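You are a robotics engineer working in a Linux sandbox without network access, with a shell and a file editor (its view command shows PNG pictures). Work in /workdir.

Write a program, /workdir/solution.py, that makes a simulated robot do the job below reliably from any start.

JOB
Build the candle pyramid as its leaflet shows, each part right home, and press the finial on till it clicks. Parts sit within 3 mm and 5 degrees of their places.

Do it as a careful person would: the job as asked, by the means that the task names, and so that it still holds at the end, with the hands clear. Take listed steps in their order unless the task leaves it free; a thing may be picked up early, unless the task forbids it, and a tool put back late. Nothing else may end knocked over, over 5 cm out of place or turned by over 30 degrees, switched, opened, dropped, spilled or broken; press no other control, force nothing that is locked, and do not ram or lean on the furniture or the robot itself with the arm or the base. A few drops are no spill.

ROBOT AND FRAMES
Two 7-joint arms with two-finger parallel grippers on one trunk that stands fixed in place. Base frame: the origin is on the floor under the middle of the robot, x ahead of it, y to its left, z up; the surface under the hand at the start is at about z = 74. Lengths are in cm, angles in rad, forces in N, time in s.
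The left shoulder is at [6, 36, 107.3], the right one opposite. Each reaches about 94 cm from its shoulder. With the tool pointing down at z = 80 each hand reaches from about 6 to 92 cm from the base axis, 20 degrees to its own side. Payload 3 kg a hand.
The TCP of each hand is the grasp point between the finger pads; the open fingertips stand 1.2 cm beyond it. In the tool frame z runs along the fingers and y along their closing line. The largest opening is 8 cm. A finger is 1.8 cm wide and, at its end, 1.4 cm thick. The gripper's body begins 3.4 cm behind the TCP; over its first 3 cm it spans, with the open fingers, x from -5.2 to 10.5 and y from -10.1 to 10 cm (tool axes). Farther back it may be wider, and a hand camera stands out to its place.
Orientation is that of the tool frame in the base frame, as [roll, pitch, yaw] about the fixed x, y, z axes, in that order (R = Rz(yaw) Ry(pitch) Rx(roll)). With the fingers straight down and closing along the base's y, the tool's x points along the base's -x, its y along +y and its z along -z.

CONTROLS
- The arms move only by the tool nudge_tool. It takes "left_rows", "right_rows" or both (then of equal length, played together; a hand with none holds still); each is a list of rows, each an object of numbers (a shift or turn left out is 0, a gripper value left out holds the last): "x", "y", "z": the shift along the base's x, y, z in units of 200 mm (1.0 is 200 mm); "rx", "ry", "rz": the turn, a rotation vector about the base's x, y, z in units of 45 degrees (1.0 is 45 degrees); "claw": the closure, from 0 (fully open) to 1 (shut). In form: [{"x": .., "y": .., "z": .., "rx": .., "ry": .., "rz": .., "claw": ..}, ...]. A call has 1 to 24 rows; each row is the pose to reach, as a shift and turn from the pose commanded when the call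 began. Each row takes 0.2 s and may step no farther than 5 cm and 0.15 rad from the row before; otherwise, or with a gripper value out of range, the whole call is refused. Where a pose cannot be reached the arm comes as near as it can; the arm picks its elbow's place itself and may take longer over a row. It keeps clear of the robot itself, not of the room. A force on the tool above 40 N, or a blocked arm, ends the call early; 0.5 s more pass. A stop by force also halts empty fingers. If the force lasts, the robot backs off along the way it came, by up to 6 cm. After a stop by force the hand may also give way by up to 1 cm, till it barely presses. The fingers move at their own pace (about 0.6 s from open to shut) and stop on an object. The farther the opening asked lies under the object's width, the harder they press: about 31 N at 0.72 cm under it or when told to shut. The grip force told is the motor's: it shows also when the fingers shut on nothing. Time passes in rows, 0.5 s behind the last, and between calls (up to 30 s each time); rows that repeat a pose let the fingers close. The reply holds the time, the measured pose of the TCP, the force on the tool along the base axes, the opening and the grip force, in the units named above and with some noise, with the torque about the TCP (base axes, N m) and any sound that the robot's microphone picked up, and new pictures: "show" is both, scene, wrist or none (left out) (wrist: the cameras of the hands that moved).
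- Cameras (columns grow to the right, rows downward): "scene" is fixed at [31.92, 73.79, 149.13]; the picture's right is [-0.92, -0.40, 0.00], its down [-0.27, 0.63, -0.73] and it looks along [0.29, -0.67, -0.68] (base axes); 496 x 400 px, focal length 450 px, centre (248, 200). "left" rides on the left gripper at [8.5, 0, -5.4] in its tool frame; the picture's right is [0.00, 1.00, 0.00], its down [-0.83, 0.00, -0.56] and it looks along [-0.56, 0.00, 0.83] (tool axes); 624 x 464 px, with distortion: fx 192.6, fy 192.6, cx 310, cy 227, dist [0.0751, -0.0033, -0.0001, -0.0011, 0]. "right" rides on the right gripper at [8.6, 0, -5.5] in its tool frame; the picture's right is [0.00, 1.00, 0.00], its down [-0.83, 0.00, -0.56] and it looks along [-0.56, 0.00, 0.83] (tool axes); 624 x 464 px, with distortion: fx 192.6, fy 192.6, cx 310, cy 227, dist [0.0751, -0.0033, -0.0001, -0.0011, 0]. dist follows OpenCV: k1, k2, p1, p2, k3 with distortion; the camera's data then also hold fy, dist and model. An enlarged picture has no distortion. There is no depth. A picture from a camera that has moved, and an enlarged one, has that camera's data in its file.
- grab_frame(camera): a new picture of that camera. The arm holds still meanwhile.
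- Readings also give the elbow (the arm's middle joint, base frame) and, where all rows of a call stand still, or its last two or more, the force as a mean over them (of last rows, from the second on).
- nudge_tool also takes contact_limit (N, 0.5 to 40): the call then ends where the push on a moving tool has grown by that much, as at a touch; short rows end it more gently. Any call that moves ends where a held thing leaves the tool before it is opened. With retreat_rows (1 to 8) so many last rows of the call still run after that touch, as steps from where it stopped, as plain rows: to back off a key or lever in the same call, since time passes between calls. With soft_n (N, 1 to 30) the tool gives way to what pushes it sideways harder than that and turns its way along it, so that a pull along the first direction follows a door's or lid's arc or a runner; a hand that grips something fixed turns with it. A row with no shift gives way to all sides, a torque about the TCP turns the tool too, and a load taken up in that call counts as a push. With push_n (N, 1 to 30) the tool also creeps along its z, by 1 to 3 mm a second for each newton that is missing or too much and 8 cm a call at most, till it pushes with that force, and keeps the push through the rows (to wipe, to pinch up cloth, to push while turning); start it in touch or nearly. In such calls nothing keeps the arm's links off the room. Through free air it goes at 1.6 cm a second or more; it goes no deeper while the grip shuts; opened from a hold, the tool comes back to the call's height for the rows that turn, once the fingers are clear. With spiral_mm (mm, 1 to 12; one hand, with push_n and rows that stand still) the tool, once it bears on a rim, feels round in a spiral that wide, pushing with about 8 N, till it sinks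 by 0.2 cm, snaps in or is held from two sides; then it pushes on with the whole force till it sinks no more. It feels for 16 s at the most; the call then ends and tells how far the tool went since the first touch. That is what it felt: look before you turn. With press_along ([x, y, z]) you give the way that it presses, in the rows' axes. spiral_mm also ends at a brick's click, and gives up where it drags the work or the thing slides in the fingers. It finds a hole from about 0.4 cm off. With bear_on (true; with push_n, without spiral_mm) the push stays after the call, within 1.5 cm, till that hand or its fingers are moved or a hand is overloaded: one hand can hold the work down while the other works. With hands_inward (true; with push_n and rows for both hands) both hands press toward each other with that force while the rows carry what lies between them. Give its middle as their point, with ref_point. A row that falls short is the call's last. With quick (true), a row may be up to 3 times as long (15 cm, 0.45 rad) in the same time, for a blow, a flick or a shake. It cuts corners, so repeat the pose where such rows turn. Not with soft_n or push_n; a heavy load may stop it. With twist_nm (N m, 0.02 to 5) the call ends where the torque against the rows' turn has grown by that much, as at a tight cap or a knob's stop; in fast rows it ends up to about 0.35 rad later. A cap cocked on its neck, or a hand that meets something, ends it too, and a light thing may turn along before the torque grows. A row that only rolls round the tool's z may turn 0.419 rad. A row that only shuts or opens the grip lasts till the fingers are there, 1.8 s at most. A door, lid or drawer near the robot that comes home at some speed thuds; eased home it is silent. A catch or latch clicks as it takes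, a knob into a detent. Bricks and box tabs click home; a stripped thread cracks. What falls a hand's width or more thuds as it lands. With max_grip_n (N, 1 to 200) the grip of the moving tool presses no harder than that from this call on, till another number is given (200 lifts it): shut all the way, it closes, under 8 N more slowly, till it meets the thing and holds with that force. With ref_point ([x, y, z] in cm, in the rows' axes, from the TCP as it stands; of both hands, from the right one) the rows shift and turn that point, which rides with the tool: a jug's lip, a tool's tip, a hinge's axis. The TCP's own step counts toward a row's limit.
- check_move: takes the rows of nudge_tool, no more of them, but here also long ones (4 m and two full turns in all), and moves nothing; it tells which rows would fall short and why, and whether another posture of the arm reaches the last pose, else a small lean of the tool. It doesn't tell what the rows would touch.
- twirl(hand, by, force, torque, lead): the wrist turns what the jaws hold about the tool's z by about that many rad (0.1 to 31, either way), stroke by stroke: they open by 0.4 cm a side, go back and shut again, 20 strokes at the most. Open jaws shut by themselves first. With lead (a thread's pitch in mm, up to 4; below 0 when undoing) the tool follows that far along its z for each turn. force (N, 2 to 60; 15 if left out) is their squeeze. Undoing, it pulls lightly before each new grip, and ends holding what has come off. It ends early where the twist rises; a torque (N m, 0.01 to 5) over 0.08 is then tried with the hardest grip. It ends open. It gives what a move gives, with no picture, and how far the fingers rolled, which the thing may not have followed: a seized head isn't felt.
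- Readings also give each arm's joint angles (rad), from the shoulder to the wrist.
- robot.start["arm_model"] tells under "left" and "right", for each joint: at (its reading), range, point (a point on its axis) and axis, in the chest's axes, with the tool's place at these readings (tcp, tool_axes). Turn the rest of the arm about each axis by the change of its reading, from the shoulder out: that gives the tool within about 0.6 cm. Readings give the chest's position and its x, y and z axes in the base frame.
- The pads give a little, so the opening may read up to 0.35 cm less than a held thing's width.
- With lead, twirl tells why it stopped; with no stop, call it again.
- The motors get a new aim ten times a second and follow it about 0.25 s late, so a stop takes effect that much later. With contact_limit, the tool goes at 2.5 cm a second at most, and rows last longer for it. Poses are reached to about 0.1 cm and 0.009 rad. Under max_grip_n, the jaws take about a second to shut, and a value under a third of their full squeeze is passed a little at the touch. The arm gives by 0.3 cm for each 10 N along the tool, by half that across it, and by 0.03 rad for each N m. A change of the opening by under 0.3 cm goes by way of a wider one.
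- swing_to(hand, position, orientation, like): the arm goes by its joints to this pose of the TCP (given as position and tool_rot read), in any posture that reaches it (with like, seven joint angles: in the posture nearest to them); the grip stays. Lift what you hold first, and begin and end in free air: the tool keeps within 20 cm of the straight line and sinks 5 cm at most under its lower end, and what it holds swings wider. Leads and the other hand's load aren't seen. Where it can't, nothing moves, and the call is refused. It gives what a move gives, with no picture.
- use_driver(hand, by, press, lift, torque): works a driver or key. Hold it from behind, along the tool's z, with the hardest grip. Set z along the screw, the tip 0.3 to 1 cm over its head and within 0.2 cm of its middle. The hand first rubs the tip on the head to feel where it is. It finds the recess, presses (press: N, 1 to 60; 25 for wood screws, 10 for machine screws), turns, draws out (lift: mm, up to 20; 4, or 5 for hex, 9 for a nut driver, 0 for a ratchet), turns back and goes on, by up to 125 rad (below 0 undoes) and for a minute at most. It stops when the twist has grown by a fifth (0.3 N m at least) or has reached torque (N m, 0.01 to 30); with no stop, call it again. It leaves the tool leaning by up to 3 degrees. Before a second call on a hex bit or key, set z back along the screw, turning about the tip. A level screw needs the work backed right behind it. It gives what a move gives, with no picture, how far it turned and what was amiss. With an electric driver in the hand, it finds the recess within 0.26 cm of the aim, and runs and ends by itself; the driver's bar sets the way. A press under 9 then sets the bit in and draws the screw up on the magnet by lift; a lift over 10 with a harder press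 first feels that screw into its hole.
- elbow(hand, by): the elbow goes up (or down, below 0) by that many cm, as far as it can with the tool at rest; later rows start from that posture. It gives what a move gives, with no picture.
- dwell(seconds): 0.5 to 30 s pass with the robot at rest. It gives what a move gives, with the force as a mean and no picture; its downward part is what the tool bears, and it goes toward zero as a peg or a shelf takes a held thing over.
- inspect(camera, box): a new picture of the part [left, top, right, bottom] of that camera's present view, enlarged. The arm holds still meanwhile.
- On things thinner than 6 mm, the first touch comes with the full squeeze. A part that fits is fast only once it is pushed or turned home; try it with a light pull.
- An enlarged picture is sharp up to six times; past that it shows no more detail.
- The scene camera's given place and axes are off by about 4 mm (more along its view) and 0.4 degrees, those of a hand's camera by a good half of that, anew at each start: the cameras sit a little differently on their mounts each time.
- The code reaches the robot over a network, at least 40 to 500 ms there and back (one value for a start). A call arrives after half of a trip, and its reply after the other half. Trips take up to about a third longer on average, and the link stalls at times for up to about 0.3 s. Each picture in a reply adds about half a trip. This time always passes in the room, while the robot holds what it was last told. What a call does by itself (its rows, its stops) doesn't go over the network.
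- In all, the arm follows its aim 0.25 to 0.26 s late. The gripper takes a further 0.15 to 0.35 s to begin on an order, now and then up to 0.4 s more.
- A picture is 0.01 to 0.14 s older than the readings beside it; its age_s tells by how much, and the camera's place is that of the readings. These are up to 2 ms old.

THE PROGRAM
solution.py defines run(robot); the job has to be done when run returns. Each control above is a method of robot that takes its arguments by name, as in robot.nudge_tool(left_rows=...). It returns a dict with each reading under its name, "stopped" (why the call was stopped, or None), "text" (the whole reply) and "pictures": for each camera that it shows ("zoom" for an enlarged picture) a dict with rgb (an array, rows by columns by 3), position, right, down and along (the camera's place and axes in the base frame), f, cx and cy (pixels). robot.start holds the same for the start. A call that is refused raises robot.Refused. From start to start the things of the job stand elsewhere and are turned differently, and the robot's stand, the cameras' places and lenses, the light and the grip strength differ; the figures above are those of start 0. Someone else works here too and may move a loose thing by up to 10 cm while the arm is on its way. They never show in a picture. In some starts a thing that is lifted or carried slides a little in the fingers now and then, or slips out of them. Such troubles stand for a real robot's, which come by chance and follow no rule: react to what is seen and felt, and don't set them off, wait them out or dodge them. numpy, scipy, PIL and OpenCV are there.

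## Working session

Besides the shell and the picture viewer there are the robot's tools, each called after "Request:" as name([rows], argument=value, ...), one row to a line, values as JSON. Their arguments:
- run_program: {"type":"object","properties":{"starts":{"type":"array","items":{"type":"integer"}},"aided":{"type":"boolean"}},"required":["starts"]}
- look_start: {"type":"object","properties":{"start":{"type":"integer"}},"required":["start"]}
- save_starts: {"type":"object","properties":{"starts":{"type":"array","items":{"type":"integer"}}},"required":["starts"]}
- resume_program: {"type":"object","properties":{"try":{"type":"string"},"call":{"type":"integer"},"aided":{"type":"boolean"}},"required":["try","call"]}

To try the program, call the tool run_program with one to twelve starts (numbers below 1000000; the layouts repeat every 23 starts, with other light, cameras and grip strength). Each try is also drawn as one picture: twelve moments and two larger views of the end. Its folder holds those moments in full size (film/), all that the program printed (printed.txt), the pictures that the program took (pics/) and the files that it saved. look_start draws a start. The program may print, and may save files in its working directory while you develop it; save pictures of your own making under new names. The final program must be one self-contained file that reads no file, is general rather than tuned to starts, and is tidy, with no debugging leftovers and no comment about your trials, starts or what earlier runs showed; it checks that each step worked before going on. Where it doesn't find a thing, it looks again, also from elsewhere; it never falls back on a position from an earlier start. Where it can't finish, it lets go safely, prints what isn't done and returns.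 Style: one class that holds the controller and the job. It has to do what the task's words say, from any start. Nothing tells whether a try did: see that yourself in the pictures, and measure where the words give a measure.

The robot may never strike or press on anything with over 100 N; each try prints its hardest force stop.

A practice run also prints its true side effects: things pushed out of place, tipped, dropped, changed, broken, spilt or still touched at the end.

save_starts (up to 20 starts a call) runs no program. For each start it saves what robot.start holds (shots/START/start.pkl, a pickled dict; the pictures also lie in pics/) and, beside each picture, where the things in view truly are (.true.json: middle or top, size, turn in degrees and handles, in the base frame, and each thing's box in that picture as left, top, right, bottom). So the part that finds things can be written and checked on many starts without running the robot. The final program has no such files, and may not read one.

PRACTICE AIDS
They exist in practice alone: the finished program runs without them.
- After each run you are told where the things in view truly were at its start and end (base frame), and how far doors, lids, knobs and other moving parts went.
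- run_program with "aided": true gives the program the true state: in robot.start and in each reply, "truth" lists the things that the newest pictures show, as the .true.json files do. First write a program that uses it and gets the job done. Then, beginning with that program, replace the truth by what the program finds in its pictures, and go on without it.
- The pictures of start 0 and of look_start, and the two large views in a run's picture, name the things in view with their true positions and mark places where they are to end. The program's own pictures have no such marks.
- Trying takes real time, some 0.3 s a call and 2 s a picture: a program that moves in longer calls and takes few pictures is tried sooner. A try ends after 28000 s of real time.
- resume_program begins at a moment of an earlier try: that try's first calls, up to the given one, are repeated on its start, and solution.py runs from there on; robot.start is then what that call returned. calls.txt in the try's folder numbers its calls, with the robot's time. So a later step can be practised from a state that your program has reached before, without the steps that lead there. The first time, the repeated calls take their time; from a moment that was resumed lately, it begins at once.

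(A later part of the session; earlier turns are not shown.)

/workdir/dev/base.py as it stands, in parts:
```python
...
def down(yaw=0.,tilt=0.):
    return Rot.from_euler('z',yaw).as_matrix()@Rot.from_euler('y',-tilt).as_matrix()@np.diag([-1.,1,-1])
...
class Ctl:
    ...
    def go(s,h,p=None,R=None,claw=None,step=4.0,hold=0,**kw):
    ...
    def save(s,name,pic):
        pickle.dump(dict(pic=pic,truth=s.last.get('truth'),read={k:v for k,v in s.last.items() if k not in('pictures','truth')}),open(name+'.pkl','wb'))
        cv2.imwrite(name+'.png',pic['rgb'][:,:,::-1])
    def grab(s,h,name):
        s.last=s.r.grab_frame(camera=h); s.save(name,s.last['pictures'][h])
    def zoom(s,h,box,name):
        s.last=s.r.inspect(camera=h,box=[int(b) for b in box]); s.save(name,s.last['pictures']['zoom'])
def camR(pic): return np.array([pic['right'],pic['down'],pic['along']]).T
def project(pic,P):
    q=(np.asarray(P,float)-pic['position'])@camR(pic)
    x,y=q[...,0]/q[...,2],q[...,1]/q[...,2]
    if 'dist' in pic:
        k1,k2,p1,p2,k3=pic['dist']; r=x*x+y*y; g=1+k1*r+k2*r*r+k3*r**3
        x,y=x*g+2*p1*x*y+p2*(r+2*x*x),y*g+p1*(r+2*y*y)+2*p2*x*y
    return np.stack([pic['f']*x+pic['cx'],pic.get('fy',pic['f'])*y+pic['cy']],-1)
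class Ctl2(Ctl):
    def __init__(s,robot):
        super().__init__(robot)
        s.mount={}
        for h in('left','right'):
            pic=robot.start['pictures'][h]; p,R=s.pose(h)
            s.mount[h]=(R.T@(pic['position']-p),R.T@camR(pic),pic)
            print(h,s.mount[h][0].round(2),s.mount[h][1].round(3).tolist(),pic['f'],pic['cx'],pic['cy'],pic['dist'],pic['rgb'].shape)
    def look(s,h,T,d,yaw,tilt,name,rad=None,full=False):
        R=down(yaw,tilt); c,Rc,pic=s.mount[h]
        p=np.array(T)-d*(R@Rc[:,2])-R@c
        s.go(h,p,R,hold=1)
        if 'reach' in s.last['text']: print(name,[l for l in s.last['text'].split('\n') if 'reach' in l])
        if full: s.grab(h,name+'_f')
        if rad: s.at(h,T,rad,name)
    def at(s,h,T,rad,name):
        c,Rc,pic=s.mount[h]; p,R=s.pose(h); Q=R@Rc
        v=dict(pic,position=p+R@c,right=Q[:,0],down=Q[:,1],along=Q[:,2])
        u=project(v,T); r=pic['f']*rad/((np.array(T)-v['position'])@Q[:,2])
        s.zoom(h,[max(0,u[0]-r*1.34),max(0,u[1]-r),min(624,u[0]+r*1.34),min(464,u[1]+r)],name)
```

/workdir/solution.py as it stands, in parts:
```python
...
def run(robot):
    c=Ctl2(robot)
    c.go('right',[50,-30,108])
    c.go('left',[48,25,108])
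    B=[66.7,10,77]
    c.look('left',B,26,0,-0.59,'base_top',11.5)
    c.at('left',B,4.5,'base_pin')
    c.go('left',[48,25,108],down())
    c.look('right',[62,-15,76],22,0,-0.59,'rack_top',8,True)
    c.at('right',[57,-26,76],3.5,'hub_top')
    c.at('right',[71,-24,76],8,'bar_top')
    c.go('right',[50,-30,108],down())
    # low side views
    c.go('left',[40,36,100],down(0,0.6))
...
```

```bash
cd /workdir; cat > dev/tile.py <<'E'
import sys,cv2,numpy as np,os
# tile.py out cols [w] files...
out=sys.argv[1];cols=int(sys.argv[2]);w=int(sys.argv[3]);fs=sys.argv[4:]
ims=[]
for f in fs:
    im=cv2.imread(f); h=int(w*464/624); s=min(w/im.shape[1],h/im.shape[0])
    im=cv2.resize(im,None,fx=s,fy=s,interpolation=cv2.INTER_AREA if s<1 else cv2.INTER_CUBIC)
    c=np.zeros((h,w,3),np.uint8); c[:im.shape[0],:im.shape[1]]=im[:h,:w]
    cv2.putText(c,'/'.join(f.split('/')[-2:])[:-4][-30:],(3,13),0,0.45,(0,255,255),1); ims.append(c)
while len(ims)%cols: ims.append(np.zeros_like(ims[0]))
cv2.imwrite(out,np.vstack([np.hstack(ims[i:i+cols]) for i in range(0,len(ims),cols)]))
E
d=runs/007_start1; python3 dev/tile.py /tmp/a.png 3 624 $d/{base_top,base_pin,rack_top,hub_top,bar_top,tt_side,tt_foot,tt_tip,pillar}.png;  python3 dev/tile.py /tmp/b.png 3 624 $d/{pillar_top,pillar_foot,candle,tree,toad,acorn,base_side,vane_side,hub_side}.png
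```

```text
[ WARN:0@0.019] global loadsave.cpp:275 findDecoder imread_('runs/007_start1/base_pin.png'): can't open/read file: check file path/integrity
Traceback (most recent call last):
  File "/workdir/dev/tile.py", line 6, in <module>
    im=cv2.imread(f); h=int(w*464/624); s=min(w/im.shape[1],h/im.shape[0])
                                                ^^^^^^^^
AttributeError: 'NoneType' object has no attribute 'shape'
[ WARN:0@0.008] global loadsave.cpp:275 findDecoder imread_('runs/007_start1/pillar_top.png'): can't open/read file: check file path/integrity
Traceback (most recent call last):
  File "/workdir/dev/tile.py", line 6, in <module>
    im=cv2.imread(f); h=int(w*464/624); s=min(w/im.shape[1],h/im.shape[0])
                                                ^^^^^^^^
AttributeError: 'NoneType' object has no attribute 'shape'
```

View /tmp/a.png

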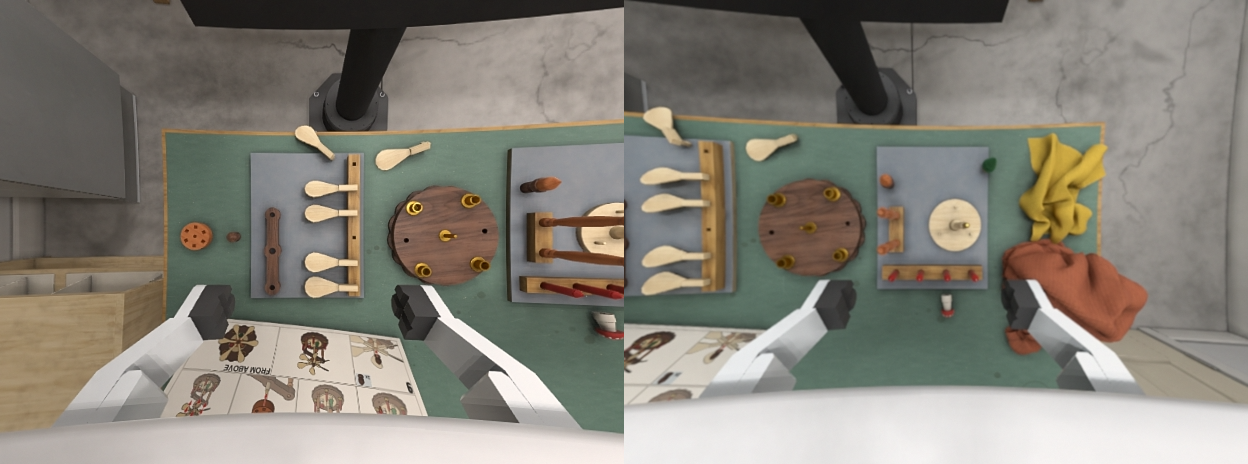

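View /tmp/b.png

```text
The path /tmp/b.png does not exist. Please provide a valid path.
```

```bash
cd /workdir; python3 - <<'E'
s=open('dev/base.py').read()
s=s.replace("s.last=s.r.grab_frame(camera=h); s.save(name,s.last['pictures'][h])","s.shot=s.r.grab_frame(camera=h); s.save(name,s.shot['pictures'][h])")
s=s.replace("s.last=s.r.inspect(camera=h,box=[int(b) for b in box]); s.save(name,s.last['pictures']['zoom'])","s.shot=s.r.inspect(camera=h,box=[int(b) for b in box]); s.save(name,s.shot['pictures']['zoom'])")
s=s.replace("truth=s.last.get('truth')","truth=s.shot.get('truth')")
s=s.replace("            print(h,s.mount","            #print(h,s.mount")
old=open('solution.py').read()
open('dev/base.py','w').write(s)
open('solution.py','w').write(s+old[old.index('def run'):].replace('B=[66.7,10,77]','B=[67.2,9.6,77]').replace("B,26,0,-0.59","B,24,0,-0.4"))
E
```

```text
(no output)
```

Request:
run_program(starts=[1])

```text
start 1: the program ran to its end; ended at 40 s after 38 calls; force stops 0; side effects: none; picture: runs/008_start1/film.png
truly, at the start (base frame, cm): pyramid base middle [67.2, 9.6, 76.6], turned -91.0 degrees; turntable middle [63.4, 39.2, 83.4], turned -95.0 degrees; wooden fir tree middle [47.1, 49.6, 77.0], turned -73.0 degrees; wooden toadstool middle [49.7, 17.2, 76.3], turned -28.0 degrees; wooden acorn middle [52.4, 10.3, 76.6], turned 67.0 degrees; candle middle [79.1, 46.7, 78.1], turned -92.0 degrees; candle middle [78.9, 41.2, 78.1], turned -92.0 degrees; candle middle [78.7, 35.7, 78.1], turned -92.0 degrees; candle middle [78.6, 30.2, 78.1], turned -92.0 degrees; turned pillar middle [66.1, 30.6, 81.9], turned -92.0 degrees; turned pillar middle [72.1, 30.4, 81.9], turned -92.0 degrees; bridge bar middle [70.7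, -23.8, 75.6], turned 3.0 degrees; vane hub middle [57.1, -25.8, 75.8], turned -174.0 degrees; vane middle [51.6, -12.3, 76.7], turned -87.0 degrees; vane middle [56.7, -12.0, 76.7], turned -87.0 degrees; vane middle [61.9, -11.8, 76.7], turned -87.0 degrees
truly, at the end (base frame, cm): pyramid base middle [67.2, 9.6, 76.6], turned -91.0 degrees; turntable middle [63.4, 39.2, 83.4], turned -95.0 degrees; wooden fir tree middle [47.1, 49.6, 77.0], turned -73.0 degrees; wooden toadstool middle [49.7, 17.2, 76.3], turned -28.0 degrees; wooden acorn middle [52.4, 10.3, 76.6], turned 67.0 degrees; candle middle [79.1, 46.7, 78.1], turned -92.0 degrees; candle middle [78.9, 41.2, 78.1], turned -92.0 degrees; candle middle [78.7, 35.7, 78.1], turned -92.0 degrees; candle middle [78.6, 30.2, 78.1], turned -92.0 degrees; turned pillar middle [66.1, 30.6, 81.9], turned -92.0 degrees; turned pillar middle [72.1, 30.4, 81.9], turned -92.0 degrees; bridge bar middle [70.7, -23.8, 75.6], turned 3.0 degrees; vane hub middle [57.1, -25.8, 75.8], turned -174.0 degrees; vane middle [51.6, -12.3, 76.7], turned -87.0 degrees; vane middle [56.7, -12.0, 76.7], turned -87.0 degrees; vane middle [61.9, -11.8, 76.7], turned -87.0 degrees
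```

```bash
cd /workdir; rm /tmp/a.png; d=runs/008_start1; python3 dev/tile.py /tmp/a.png 3 624 $d/{base_top,base_pin,rack_top,hub_top,bar_top,tt_side,tt_foot,tt_tip,pillar}.png;  python3 dev/tile.py /tmp/b.png 3 624 $d/{pillar_top,pillar_foot,candle,tree,toad,acorn,base_side,vane_side,hub_side}.png
```

```text
(no output)
```

View /tmp/a.png

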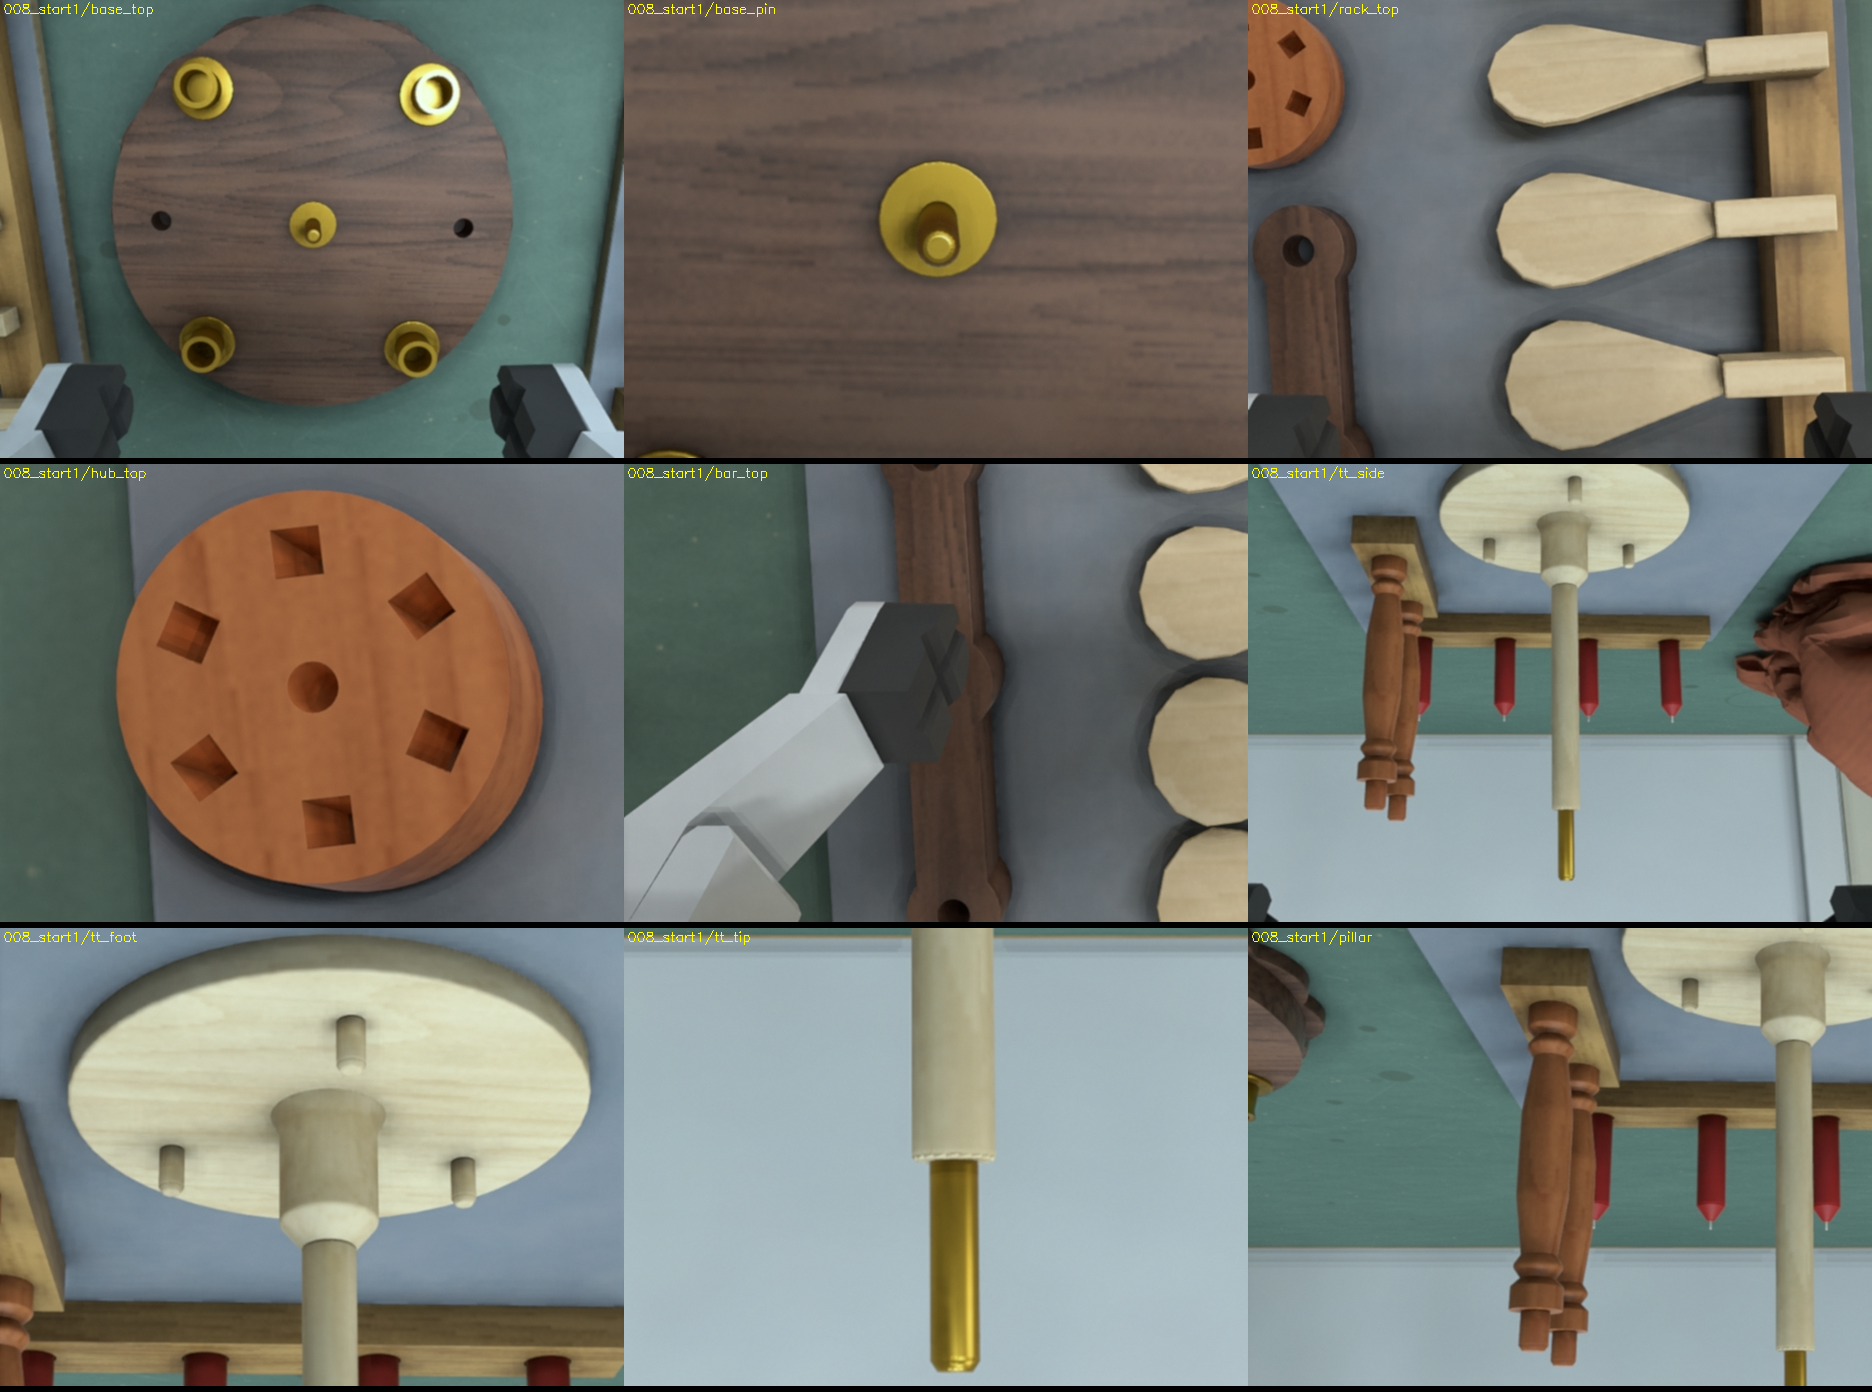

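View /tmp/b.png

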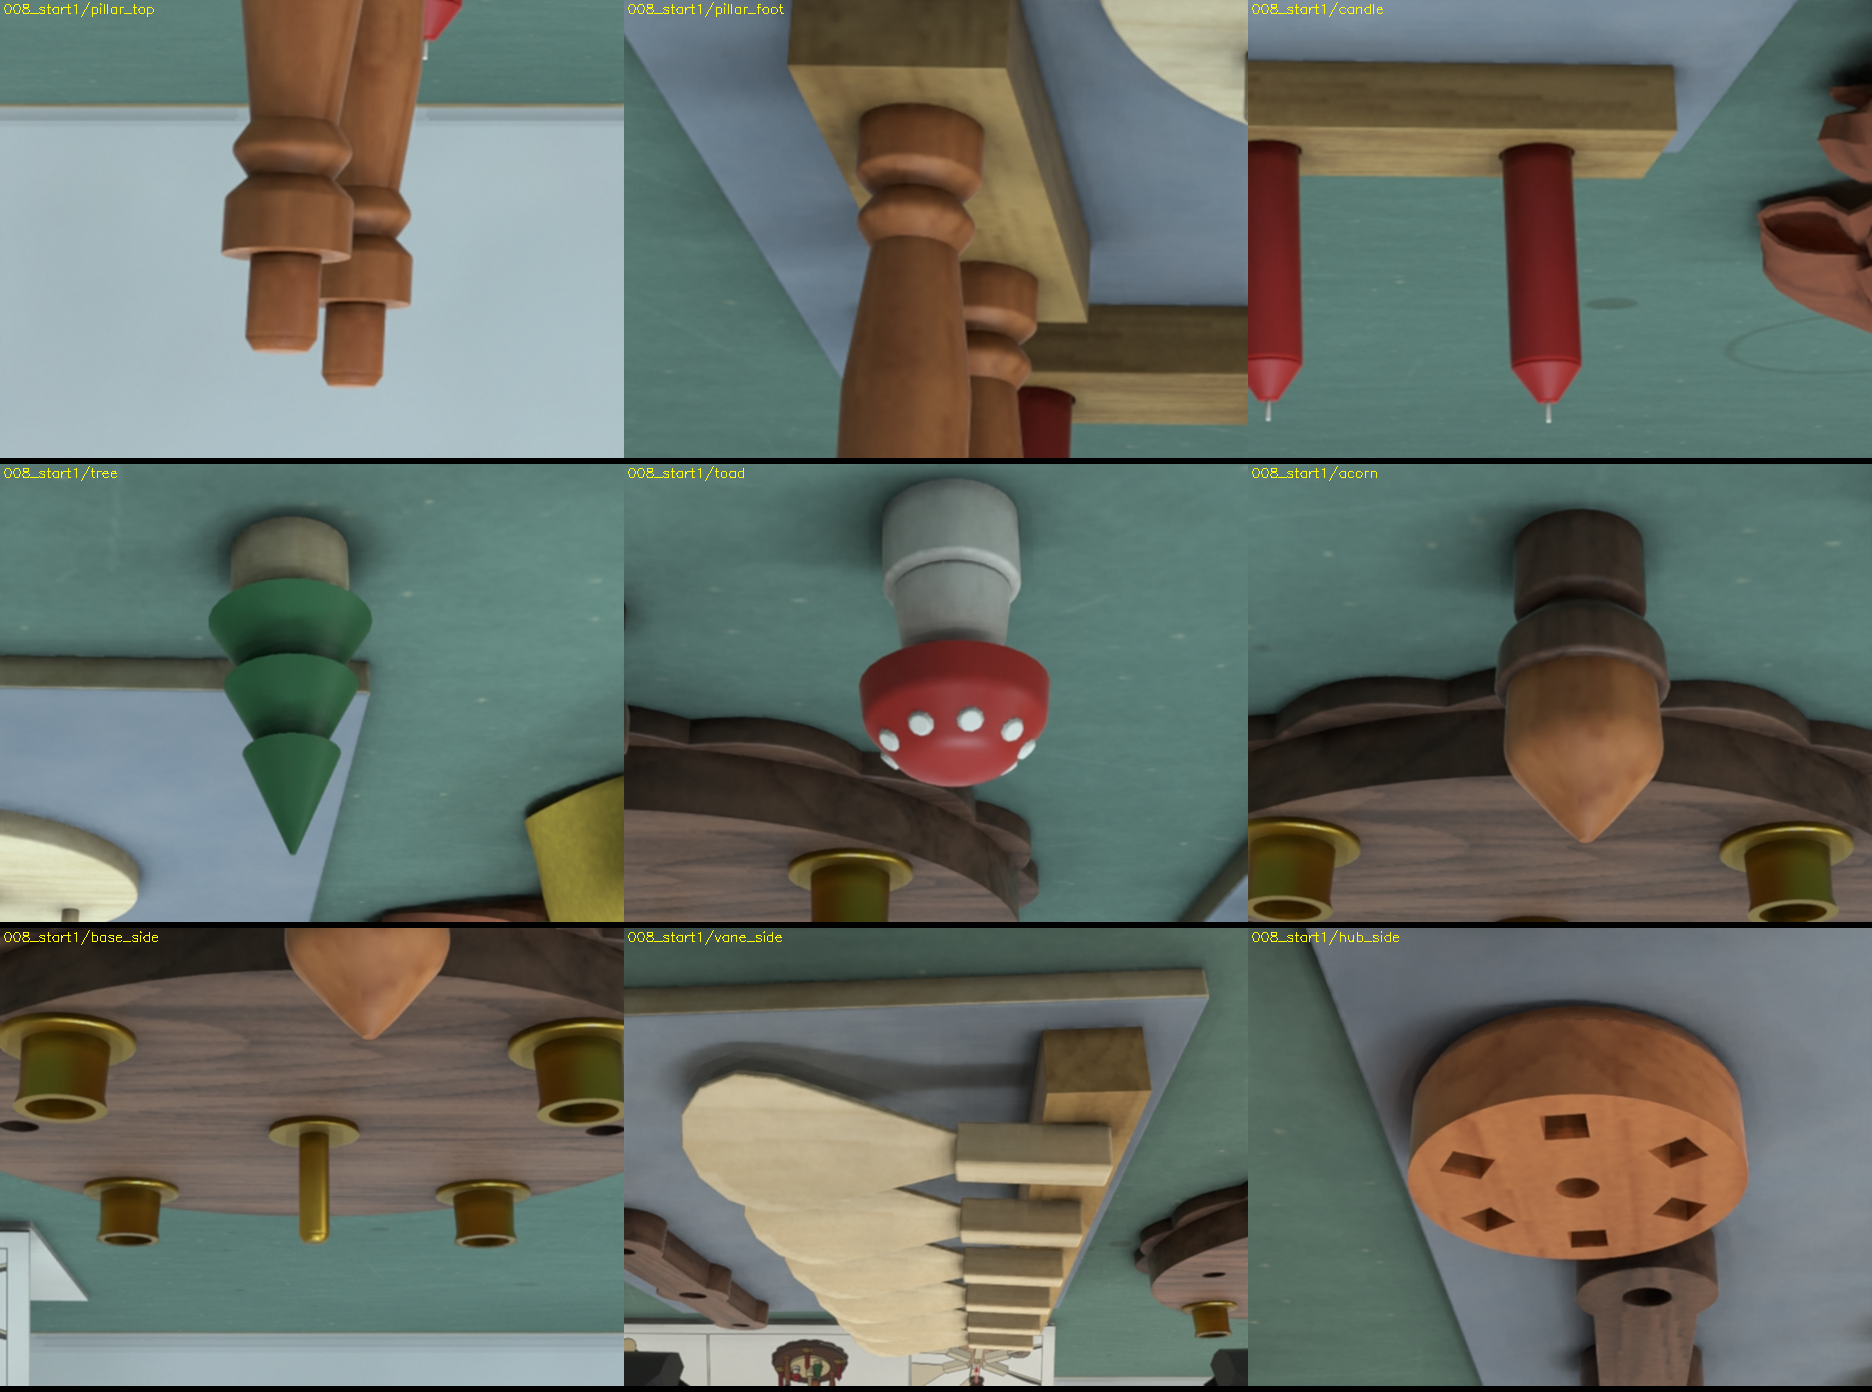

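```bash
cd /workdir; cat dev/base.py > solution.py; cat >> solution.py <<'E'
def run(robot):
    c=Ctl2(robot)
    c.go('right',[50,-35,108])
    c.go('left',[48,25,108])
    B=[66.0,10,76.5]
    V=[(0,-0.3,20),(0,0.3,22),(-1.2,-0.3,22),(-1.2,0.3,22),(-2.2,0.0,22),(0.6,0.0,24),(-0.6,0,32)]
    for i,(yaw,tilt,d) in enumerate(V):
        c.look('left',B,d,yaw,tilt,f'cal_l{i}',8)
    c.go('left',[48,40,108],down())
    for i,(yaw,tilt,d) in enumerate([(0.6,-0.1,22),(0,0.3,22),(1.2,-0.1,22),(1.2,0.4,22),(2.0,0.2,22),(0.6,0.2,30)]):
        c.look('right',B,d,yaw,tilt,f'cal_r{i}',8)
    c.go('right',[50,-25,108],down(np.pi/2,0.))
    c.go('right',[50,-22,100],down(np.pi/2,0.97))
    c.go('left',[50,15,100],down(0,0))
    for i,yaw in enumerate([0,-np.pi/2,-np.pi]):
        c.go('left',[50,15,100],down(yaw,0),hold=1)
        c.at('right',[50,15,108],13,f'hand{i}')
        if i<2: c.at('right',[50,15,101],5,f'fing{i}')
    c.go('left',[50,15,100],down(-np.pi/2,0),hold=1)
    c.go('left',[50,20,100],down(-np.pi/2,1.4),hold=1)
    c.at('right',[50,20,102],13,f'hand3')
E
```

```text
(no output)
```

Request:
run_program(starts=[0])

```text
start 0: the program ran to its end; ended at 65 s after 43 calls; force stops 0; side effects: none; picture: runs/009_start0/film.png
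truly, at the start (base frame, cm): pyramid base middle [66.0, 10.0, 76.6], turned -90.0 degrees; turntable middle [64.7, 42.2, 83.4], turned -71.0 degrees; wooden fir tree middle [63.1, 23.9, 77.0], turned -2.0 degrees; wooden toadstool middle [49.3, 40.0, 77.2], turned 90.0 degrees; wooden acorn middle [51.1, 17.4, 76.6], turned 68.0 degrees; candle middle [77.3, 46.9, 78.1], turned -93.0 degrees; candle middle [77.0, 41.4, 78.1], turned -93.0 degrees; candle middle [76.6, 35.9, 78.1], turned -93.0 degrees; candle middle [76.3, 30.4, 78.1], turned -93.0 degrees; turned pillar middle [63.8, 31.2, 81.9], turned -93.0 degrees; turned pillar middle [69.8, 30.8, 81.9], turned -93.0 degrees; bridge bar middle [73.9, -27.9, 75.6], turned 132.0 degrees; vane hub middle [60.1, -41.6, 74.9], turned 46.0 degrees; vane middle [46.1, -18.8, 75.1], turned -138.0 degrees; vane middle [56.2, -12.5, 76.7], turned -90.0 degrees; vane middle [71.8, -12.4, 75.6], turned 156.0 degrees
truly, at the end (base frame, cm): pyramid base middle [66.0, 10.0, 76.6], turned -90.0 degrees; turntable middle [64.7, 42.2, 83.4], turned -71.0 degrees; wooden fir tree middle [63.1, 23.9, 77.0], turned -2.0 degrees; wooden toadstool middle [49.3, 40.0, 77.2], turned 90.0 degrees; wooden acorn middle [51.1, 17.4, 76.6], turned 68.0 degrees; candle middle [77.3, 46.9, 78.1], turned -93.0 degrees; candle middle [77.0, 41.4, 78.1], turned -93.0 degrees; candle middle [76.6, 35.9, 78.1], turned -93.0 degrees; candle middle [76.3, 30.4, 78.1], turned -93.0 degrees; turned pillar middle [63.8, 31.2, 81.9], turned -93.0 degrees; turned pillar middle [69.8, 30.8, 81.9], turned -93.0 degrees; bridge bar middle [73.9, -27.9, 75.6], turned 132.0 degrees; vane hub middle [60.1, -41.6, 74.9], turned 46.0 degrees; vane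 middle [46.1, -18.8, 75.1], turned -138.0 degrees; vane middle [56.2, -12.5, 76.7], turned -90.0 degrees; vane middle [71.8, -12.4, 75.6], turned 156.0 degrees
```

```bash
cd /workdir; rm /tmp/a.png; d=runs/009_start0; python3 dev/tile.py /tmp/a.png 3 624 $d/{hand0,hand1,hand2,hand3,fing0,fing1}.png
```

```text
(no output)
```

View /tmp/a.png

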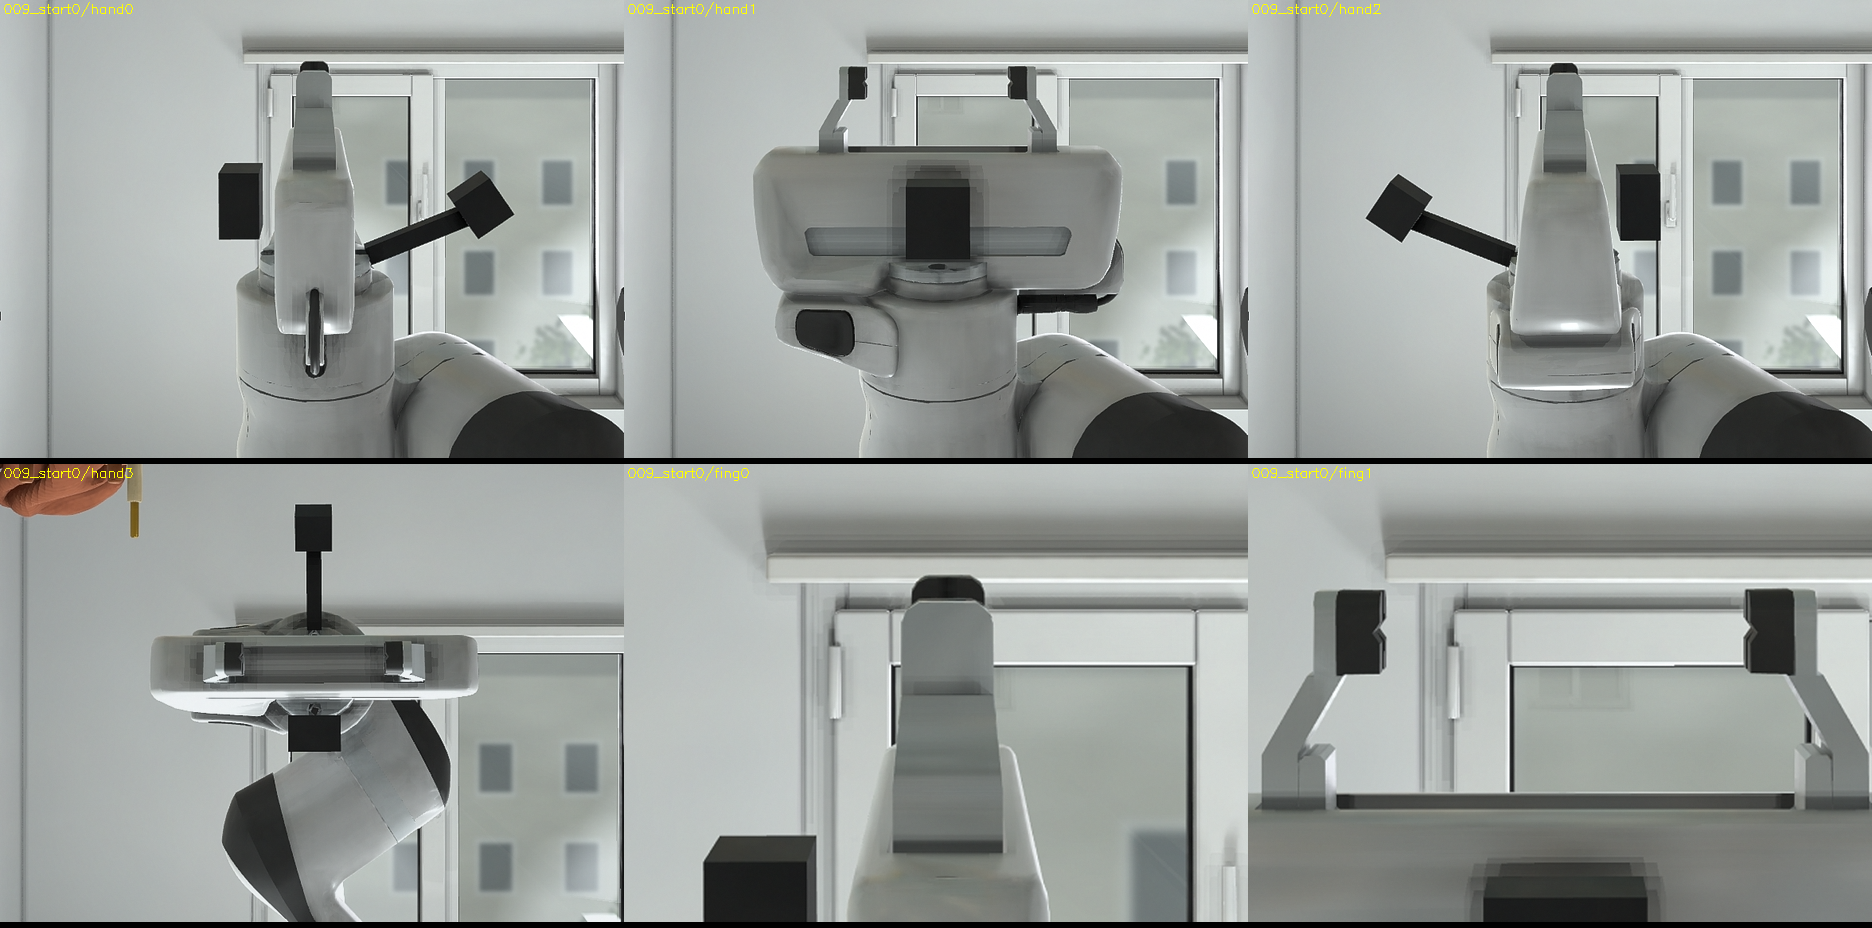

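```bash
cd /workdir; cat > dev/u.py <<'E'
import sys; sys.path.insert(0,'/workdir/dev')
from base import *
def load(f): return pickle.load(open(f+'.pkl','rb'))
def tool(d,h): r=d['read']; return np.array(r[h+'_position']),Rot.from_euler('xyz',r[h+'_tool_rot']).as_matrix()
def ray(pic,u): return camR(pic)@np.array([(u[0]-pic['cx'])/pic['f'],(u[1]-pic['cy'])/pic['f'],1])
def onplane(pic,u,p,n):
    r=ray(pic,u); c=pic['position']; return c+r*((np.array(p)-c)@n)/(r@n)
E
cat > /tmp/h.py <<'E'
import sys; sys.path.insert(0,'/workdir/dev')
from u import *
def m(name,ax,pts):
    d=load('runs/009_start0/'+name); p,R=tool(d,'left')
    for lab,u,off in pts: print(name,lab,(R.T@(onplane(d['pic'],u,p+R[:,ax]*off,R[:,ax])-p)).round(2))
d=load('runs/009_start0/hand0'); p,R=tool(d,'left'); print(R.round(2)); 
m('hand0',1,[('box',(219,172),-1.6),('box',(262,172),-1.6),('box',(219,239),-1.6),('cam',(481,178),-1.1),('cam',(514,214),-1.1),('cam',(478,238),-1.1),('cam',(448,200),-1.1),('stalk',(366,255),-.4),('body',(279,180),-9),('body',(350,180),-9),('bodyb',(277,330),-9.5),('bodyb',(353,330),-9.5),('far',(288,129),9),('far',(340,129),9),('fl',(237,290),0),('fl',(394,290),0)])
m('hand1',0,[('body',(753-624,175),0),('body',(768-624,150),-1.8),('body',(1122-624,175),0),('bodyb',(775-624,287),0),('box',(906-624,187),-5.2),('box',(969-624,258),-5.2),('pilot',(777-624,330),0),('pilot',(897-624,375),-3),('cable',(1123-624,275),0)])
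m('fing1',0,[('tip',(1313-1248,595-464),-.9),('tip',(1385-1248,595-464),-.9),('pad',(1385-1248,674-464),-.9),('back',(1314-1248,676-464),-.9),('in',(1308-1248,738-464),-1),('out',(1262-1248,752-464),-1),('root',(1335-1248,755-464),-1),('root',(1335-1248,808-464),-1),('root',(1262-1248,808-464),-1),('tip',(1744-1248,595-464),-.9)])
m('fing0',1,[('tip',(912-624,600-464),4),('tip',(985-624,600-464),4),('tip',(948-624,576-464),4),('root',(893-624,852-464),-6.5),('root',(1003-624,852-464),-6.5)])
E
python3 /tmp/h.py
cat > /tmp/ba.py <<'E'
import sys; sys.path.insert(0,'/workdir/dev')
from u import *
import glob
from scipy.optimize import least_squares
# features on base top plane through rectified patches
D=[load(f[:-4]) for f in sorted(glob.glob('runs/009_start0/cal_*.pkl'))]
names=[f[-6:-4] for f in sorted(glob.glob('runs/009_start0/cal_*.pkl'))]
Z=76.4;res=0.03;N=500
xs=(np.arange(N)-N/2)*res
G=np.stack(np.broadcast_arrays(66+xs[None,:],10+xs[:,None],Z),-1)
ims=[]
for d in D:
    u=project(d['pic'],G).astype(np.float32)
    ims.append(cv2.remap(d['pic']['rgb'],u[...,0],u[...,1],cv2.INTER_CUBIC))
cv2.imwrite('/tmp/a.png',cv2.resize(np.vstack([np.hstack(ims[:5]),np.hstack(ims[5:10]),np.hstack(ims[10:]+[ims[0]*0]*2)]),None,fx=.5,fy=.5,interpolation=cv2.INTER_AREA)[:,:,::-1])
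def hp(im):
    g=np.log(im.astype(np.float32).sum(2)+10); return cv2.GaussianBlur(g,(0,0),1.2)-cv2.GaussianBlur(g,(0,0),8)
H=[hp(i) for i in ims]
obs=[];k=0
for cx in range(70,440,45):
  for cy in range(70,440,45):
    if np.hypot(cx-250,cy-250)<115: continue
    T=H[0][cy-35:cy+35,cx-35:cx+35]; o=[]
    for j,h in enumerate(H):
        r=cv2.matchTemplate(h[cy-65:cy+65,cx-65:cx+65],T,cv2.TM_CCOEFF_NORMED)
        _,mx,_,(a,b)=cv2.minMaxLoc(r)
        if mx<0.85 or not(0<a<60 and 0<b<60): continue
        da=0.5*(r[b,a-1]-r[b,a+1])/(r[b,a-1]-2*mx+r[b,a+1]); db=0.5*(r[b-1,a]-r[b+1,a])/(r[b-1,a]-2*mx+r[b+1,a])
        P=[66+(cx+a+da-30-N/2)*res,10+(cy+b+db-30-N/2)*res,Z]
        o.append((j,k,project(D[j]['pic'],P)))
    if len(o)>4: obs+=o;k+=1
print(k,len(obs))
J=np.array([o[0] for o in obs]);K=np.array([o[1] for o in obs]);U=np.array([o[2] for o in obs])
P0=np.zeros((k,2))
for j,kk,u in obs[::-1]: P0[kk]=onplane(D[j]['pic'],u,[0,0,Z],np.array([0,0,1.]))[:2]
def f(x,raw=False):
    P=np.c_[x[15:].reshape(-1,2),np.full(k,x[14])]; out=np.zeros_like(U)
    for j,d in enumerate(D):
        pic=dict(d['pic']); i=0 if names[j][0]=='l' else 1; e=x[6*i:6*i+6]; Q=camR(pic)
        pic['position']=pic['position']+Q@e[:3]; Q=Q@Rot.from_rotvec(e[3:]).as_matrix(); pic.update(right=Q[:,0],down=Q[:,1],along=Q[:,2])
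        m=J==j
        if m.any(): out[m]=(project(pic,P[K[m]])-U[m])/pic['f']*np.linalg.norm(P[K[m]]-pic['position'],axis=1)[:,None]*10
    return out if raw else np.r_[out.ravel(),x[12:14]]
x0=np.r_[np.zeros(14),Z,P0.ravel()]
print('before',np.median(np.abs(f(x0))))
s=least_squares(f,x0,loss='soft_l1',f_scale=0.1)
print(s.x[:15].round(4)); r=f(s.x,True)
for j in range(len(D)): print(names[j],(J==j).sum(),np.median(r[J==j],0).round(3),np.median(np.abs(r[J==j]),0).round(3),D[j]['pic']['age_s'])
E
python3 /tmp/ba.py
```

```text
[[-1. -0.  0.]
 [-0.  1. -0.]
 [-0. -0. -1.]]
hand0 box [-5.03 -1.6  -4.4 ]
hand0 box [-2.72 -1.6  -4.42]
hand0 box [-5.05 -1.6  -8.01]
hand0 cam [ 9.19 -1.1  -4.91]
hand0 cam [10.98 -1.1  -6.88]
hand0 cam [ 9.01 -1.1  -8.18]
hand0 cam [ 7.38 -1.1  -6.1 ]
hand0 stalk [ 2.94 -0.4  -9.26]
hand0 body [-1.49 -9.   -3.41]
hand0 body [ 1.7  -9.   -3.43]
hand0 bodyb [-1.6  -9.5  -9.96]
hand0 bodyb [ 1.77 -9.5  -9.98]
hand0 far [-1.63  9.   -3.52]
hand0 far [ 1.84  9.   -3.54]
hand0 fl [ -4.25  -0.   -11.29]
hand0 fl [  4.52   0.   -11.34]
hand1 body [ 0.   10.22 -4.77]
hand1 body [-1.8   9.01 -3.11]
hand1 body [  0.   -10.42  -4.89]
hand1 bodyb [ -0.     9.01 -11.02]
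hand1 box [-5.2   1.5  -4.46]
hand1 box [-5.2  -1.61 -7.99]
hand1 pilot [  0.     8.9  -13.42]
hand1 pilot [ -3.     2.08 -14.69]
hand1 cable [  0.   -10.44 -10.47]
fing1 tip [-0.9  5.3  1.2]
fing1 tip [-0.9   3.76  1.19]
fing1 pad [-0.9   3.76 -0.51]
fing1 back [-0.9   5.29 -0.54]
fing1 in [-1.    5.41 -1.86]
fing1 out [-1.    6.4  -2.16]
fing1 root [-1.    4.83 -2.23]
fing1 root [-1.    4.84 -3.36]
fing1 root [-1.    6.4  -3.35]
fing1 tip [-0.9  -3.96  1.15]
fing0 tip [-0.72  4.    0.69]
fing0 tip [1.02 4.   0.68]
fing0 tip [0.14 4.   1.26]
fing0 root [-0.94 -6.5  -3.38]
fing0 root [ 1.13 -6.5  -3.4 ]
48 559
before 1.6803572361588155
[-2.00000e-03 -9.00000e-04 -9.03300e-01  1.40000e-03 -1.12000e-02
 -2.30000e-03  1.32600e-01  9.27000e-02 -7.40000e-02  2.00000e-04
 -2.50000e-03 -1.00000e-04  0.00000e+00 -0.00000e+00  7.61958e+01]
l0 48 [-0.063 -0.075] [0.066 0.085] 0.051
l1 40 [0.111 0.083] [0.121 0.09 ] 0.053
l2 48 [0.147 0.14 ] [0.147 0.148] 0.035
l3 41 [-0.18   0.053] [0.18  0.063] 0.036
l4 44 [ 0.069 -0.039] [0.08  0.112] 0.05
l5 46 [-0.021 -0.271] [0.041 0.271] 0.03
l6 47 [-0.05   0.032] [0.053 0.051] 0.035
r0 47 [-0.004  0.018] [0.035 0.06 ] 0.024
r1 40 [ 0.161 -0.527] [0.161 0.527] 0.046
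r2 44 [0.022 0.049] [0.052 0.065] 0.041
r3 34 [-0.024  0.046] [0.056 0.062] 0.052
r4 38 [-0.553  0.065] [0.553 0.073] 0.054
r5 42 [ 0.038 -0.024] [0.041 0.056] 0.036
```

```bash
cd /workdir; cat >> /tmp/ba.py <<'E'
print('--- with focal')
def f2(x,raw=False):
    global D
    D0=D; D=[dict(d,pic=dict(d['pic'],f=d['pic']['f']*(1+x[12+(names[j][0]=='r')]))) for j,d in enumerate(D0)]
    y=x.copy(); y[12:14]=0; r=f(y,raw); D=D0; return r
s=least_squares(f2,s.x,loss='soft_l1',f_scale=0.1)
print(s.x[:15].round(4)); r=f2(s.x,True)
for j in range(len(D)):
    d=D[j];h='left' if names[j][0]=='l' else 'right';p,R=tool(d,h)
    print(names[j],(J==j).sum(),np.median(r[J==j],0).round(3),np.median(np.abs(r[J==j]-np.median(r[J==j],0)),0).round(3),(R.T@(d['pic']['position']-p)).round(2),d['read'][h+'_joint angles'],'reach' in d['read']['text'])
E
python3 /tmp/ba.py | sed -n '/focal/,$p'
```

```text
--- with focal
[-3.40000e-03 -7.00000e-04 -9.13200e-01  1.40000e-03 -1.12000e-02
 -2.20000e-03  1.31900e-01  9.15000e-02 -5.92000e-02  2.00000e-04
 -2.40000e-03  0.00000e+00 -4.20000e-03 -5.20000e-03  7.61963e+01]
l0 48 [-0.063 -0.073] [0.026 0.033] [ 8.55  0.08 -5.36] [0.293, 0.735, 0.11, 1.452, 0.04, 1.236, 0.365] False
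l1 40 [0.113 0.075] [0.062 0.025] [ 8.54  0.1  -5.41] [0.564, 0.347, -0.108, 2.262, -0.353, 0.284, 0.794] False
l2 48 [0.137 0.125] [0.08  0.072] [ 8.64  0.03 -5.36] [0.316, 0.653, 0.188, 1.55, -0.335, 1.201, -0.562] False
l3 41 [-0.177  0.047] [0.101 0.052] [ 8.58 -0.01 -5.41] [-0.159, 0.433, 0.457, 2.154, 0.129, 0.421, -1.075] False
l4 44 [ 0.053 -0.023] [0.065 0.132] [ 8.56 -0.08 -5.4 ] [-0.037, 0.6, 0.443, 1.756, -0.325, 0.859, -1.646] False
l5 46 [-0.018 -0.266] [0.042 0.035] [ 8.47  0.12 -5.4 ] [0.475, 0.438, 0.002, 1.901, -0.002, 0.803, 1.08] False
l6 47 [-0.046  0.031] [0.031 0.044] [ 8.55  0.08 -5.38] [0.251, 0.155, 0.133, 2.131, -0.035, 0.857, -0.195] False
r0 47 [-0.004  0.019] [0.039 0.06 ] [ 8.61  0.02 -5.49] [0.485, 0.852, 0.248, 1.243, -0.195, 1.171, 0.147] False
r1 40 [ 0.156 -0.512] [0.102 0.121] [ 8.56  0.01 -5.47] [0.749, 0.609, -0.012, 1.784, -0.372, 0.553, 1.035] False
r2 44 [0.028 0.048] [0.049 0.053] [ 8.54  0.03 -5.52] [0.431, 0.864, 0.321, 1.234, -0.318, 1.18, -0.41] False
r3 34 [-0.015  0.035] [0.052 0.042] [ 8.51  0.07 -5.5 ] [0.056, 0.66, 0.531, 1.92, -0.14, 0.335, -0.628] False
r4 38 [-0.532  0.067] [0.101 0.048] [ 8.54 -0.   -5.47] [0.098, 0.92, 0.614, 1.344, -0.335, 0.988, -1.314] False
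r5 42 [ 0.037 -0.02 ] [0.037 0.042] [ 8.58 -0.02 -5.49] [0.332, 0.36, 0.34, 2.032, -0.227, 0.579, 0.216] False
```

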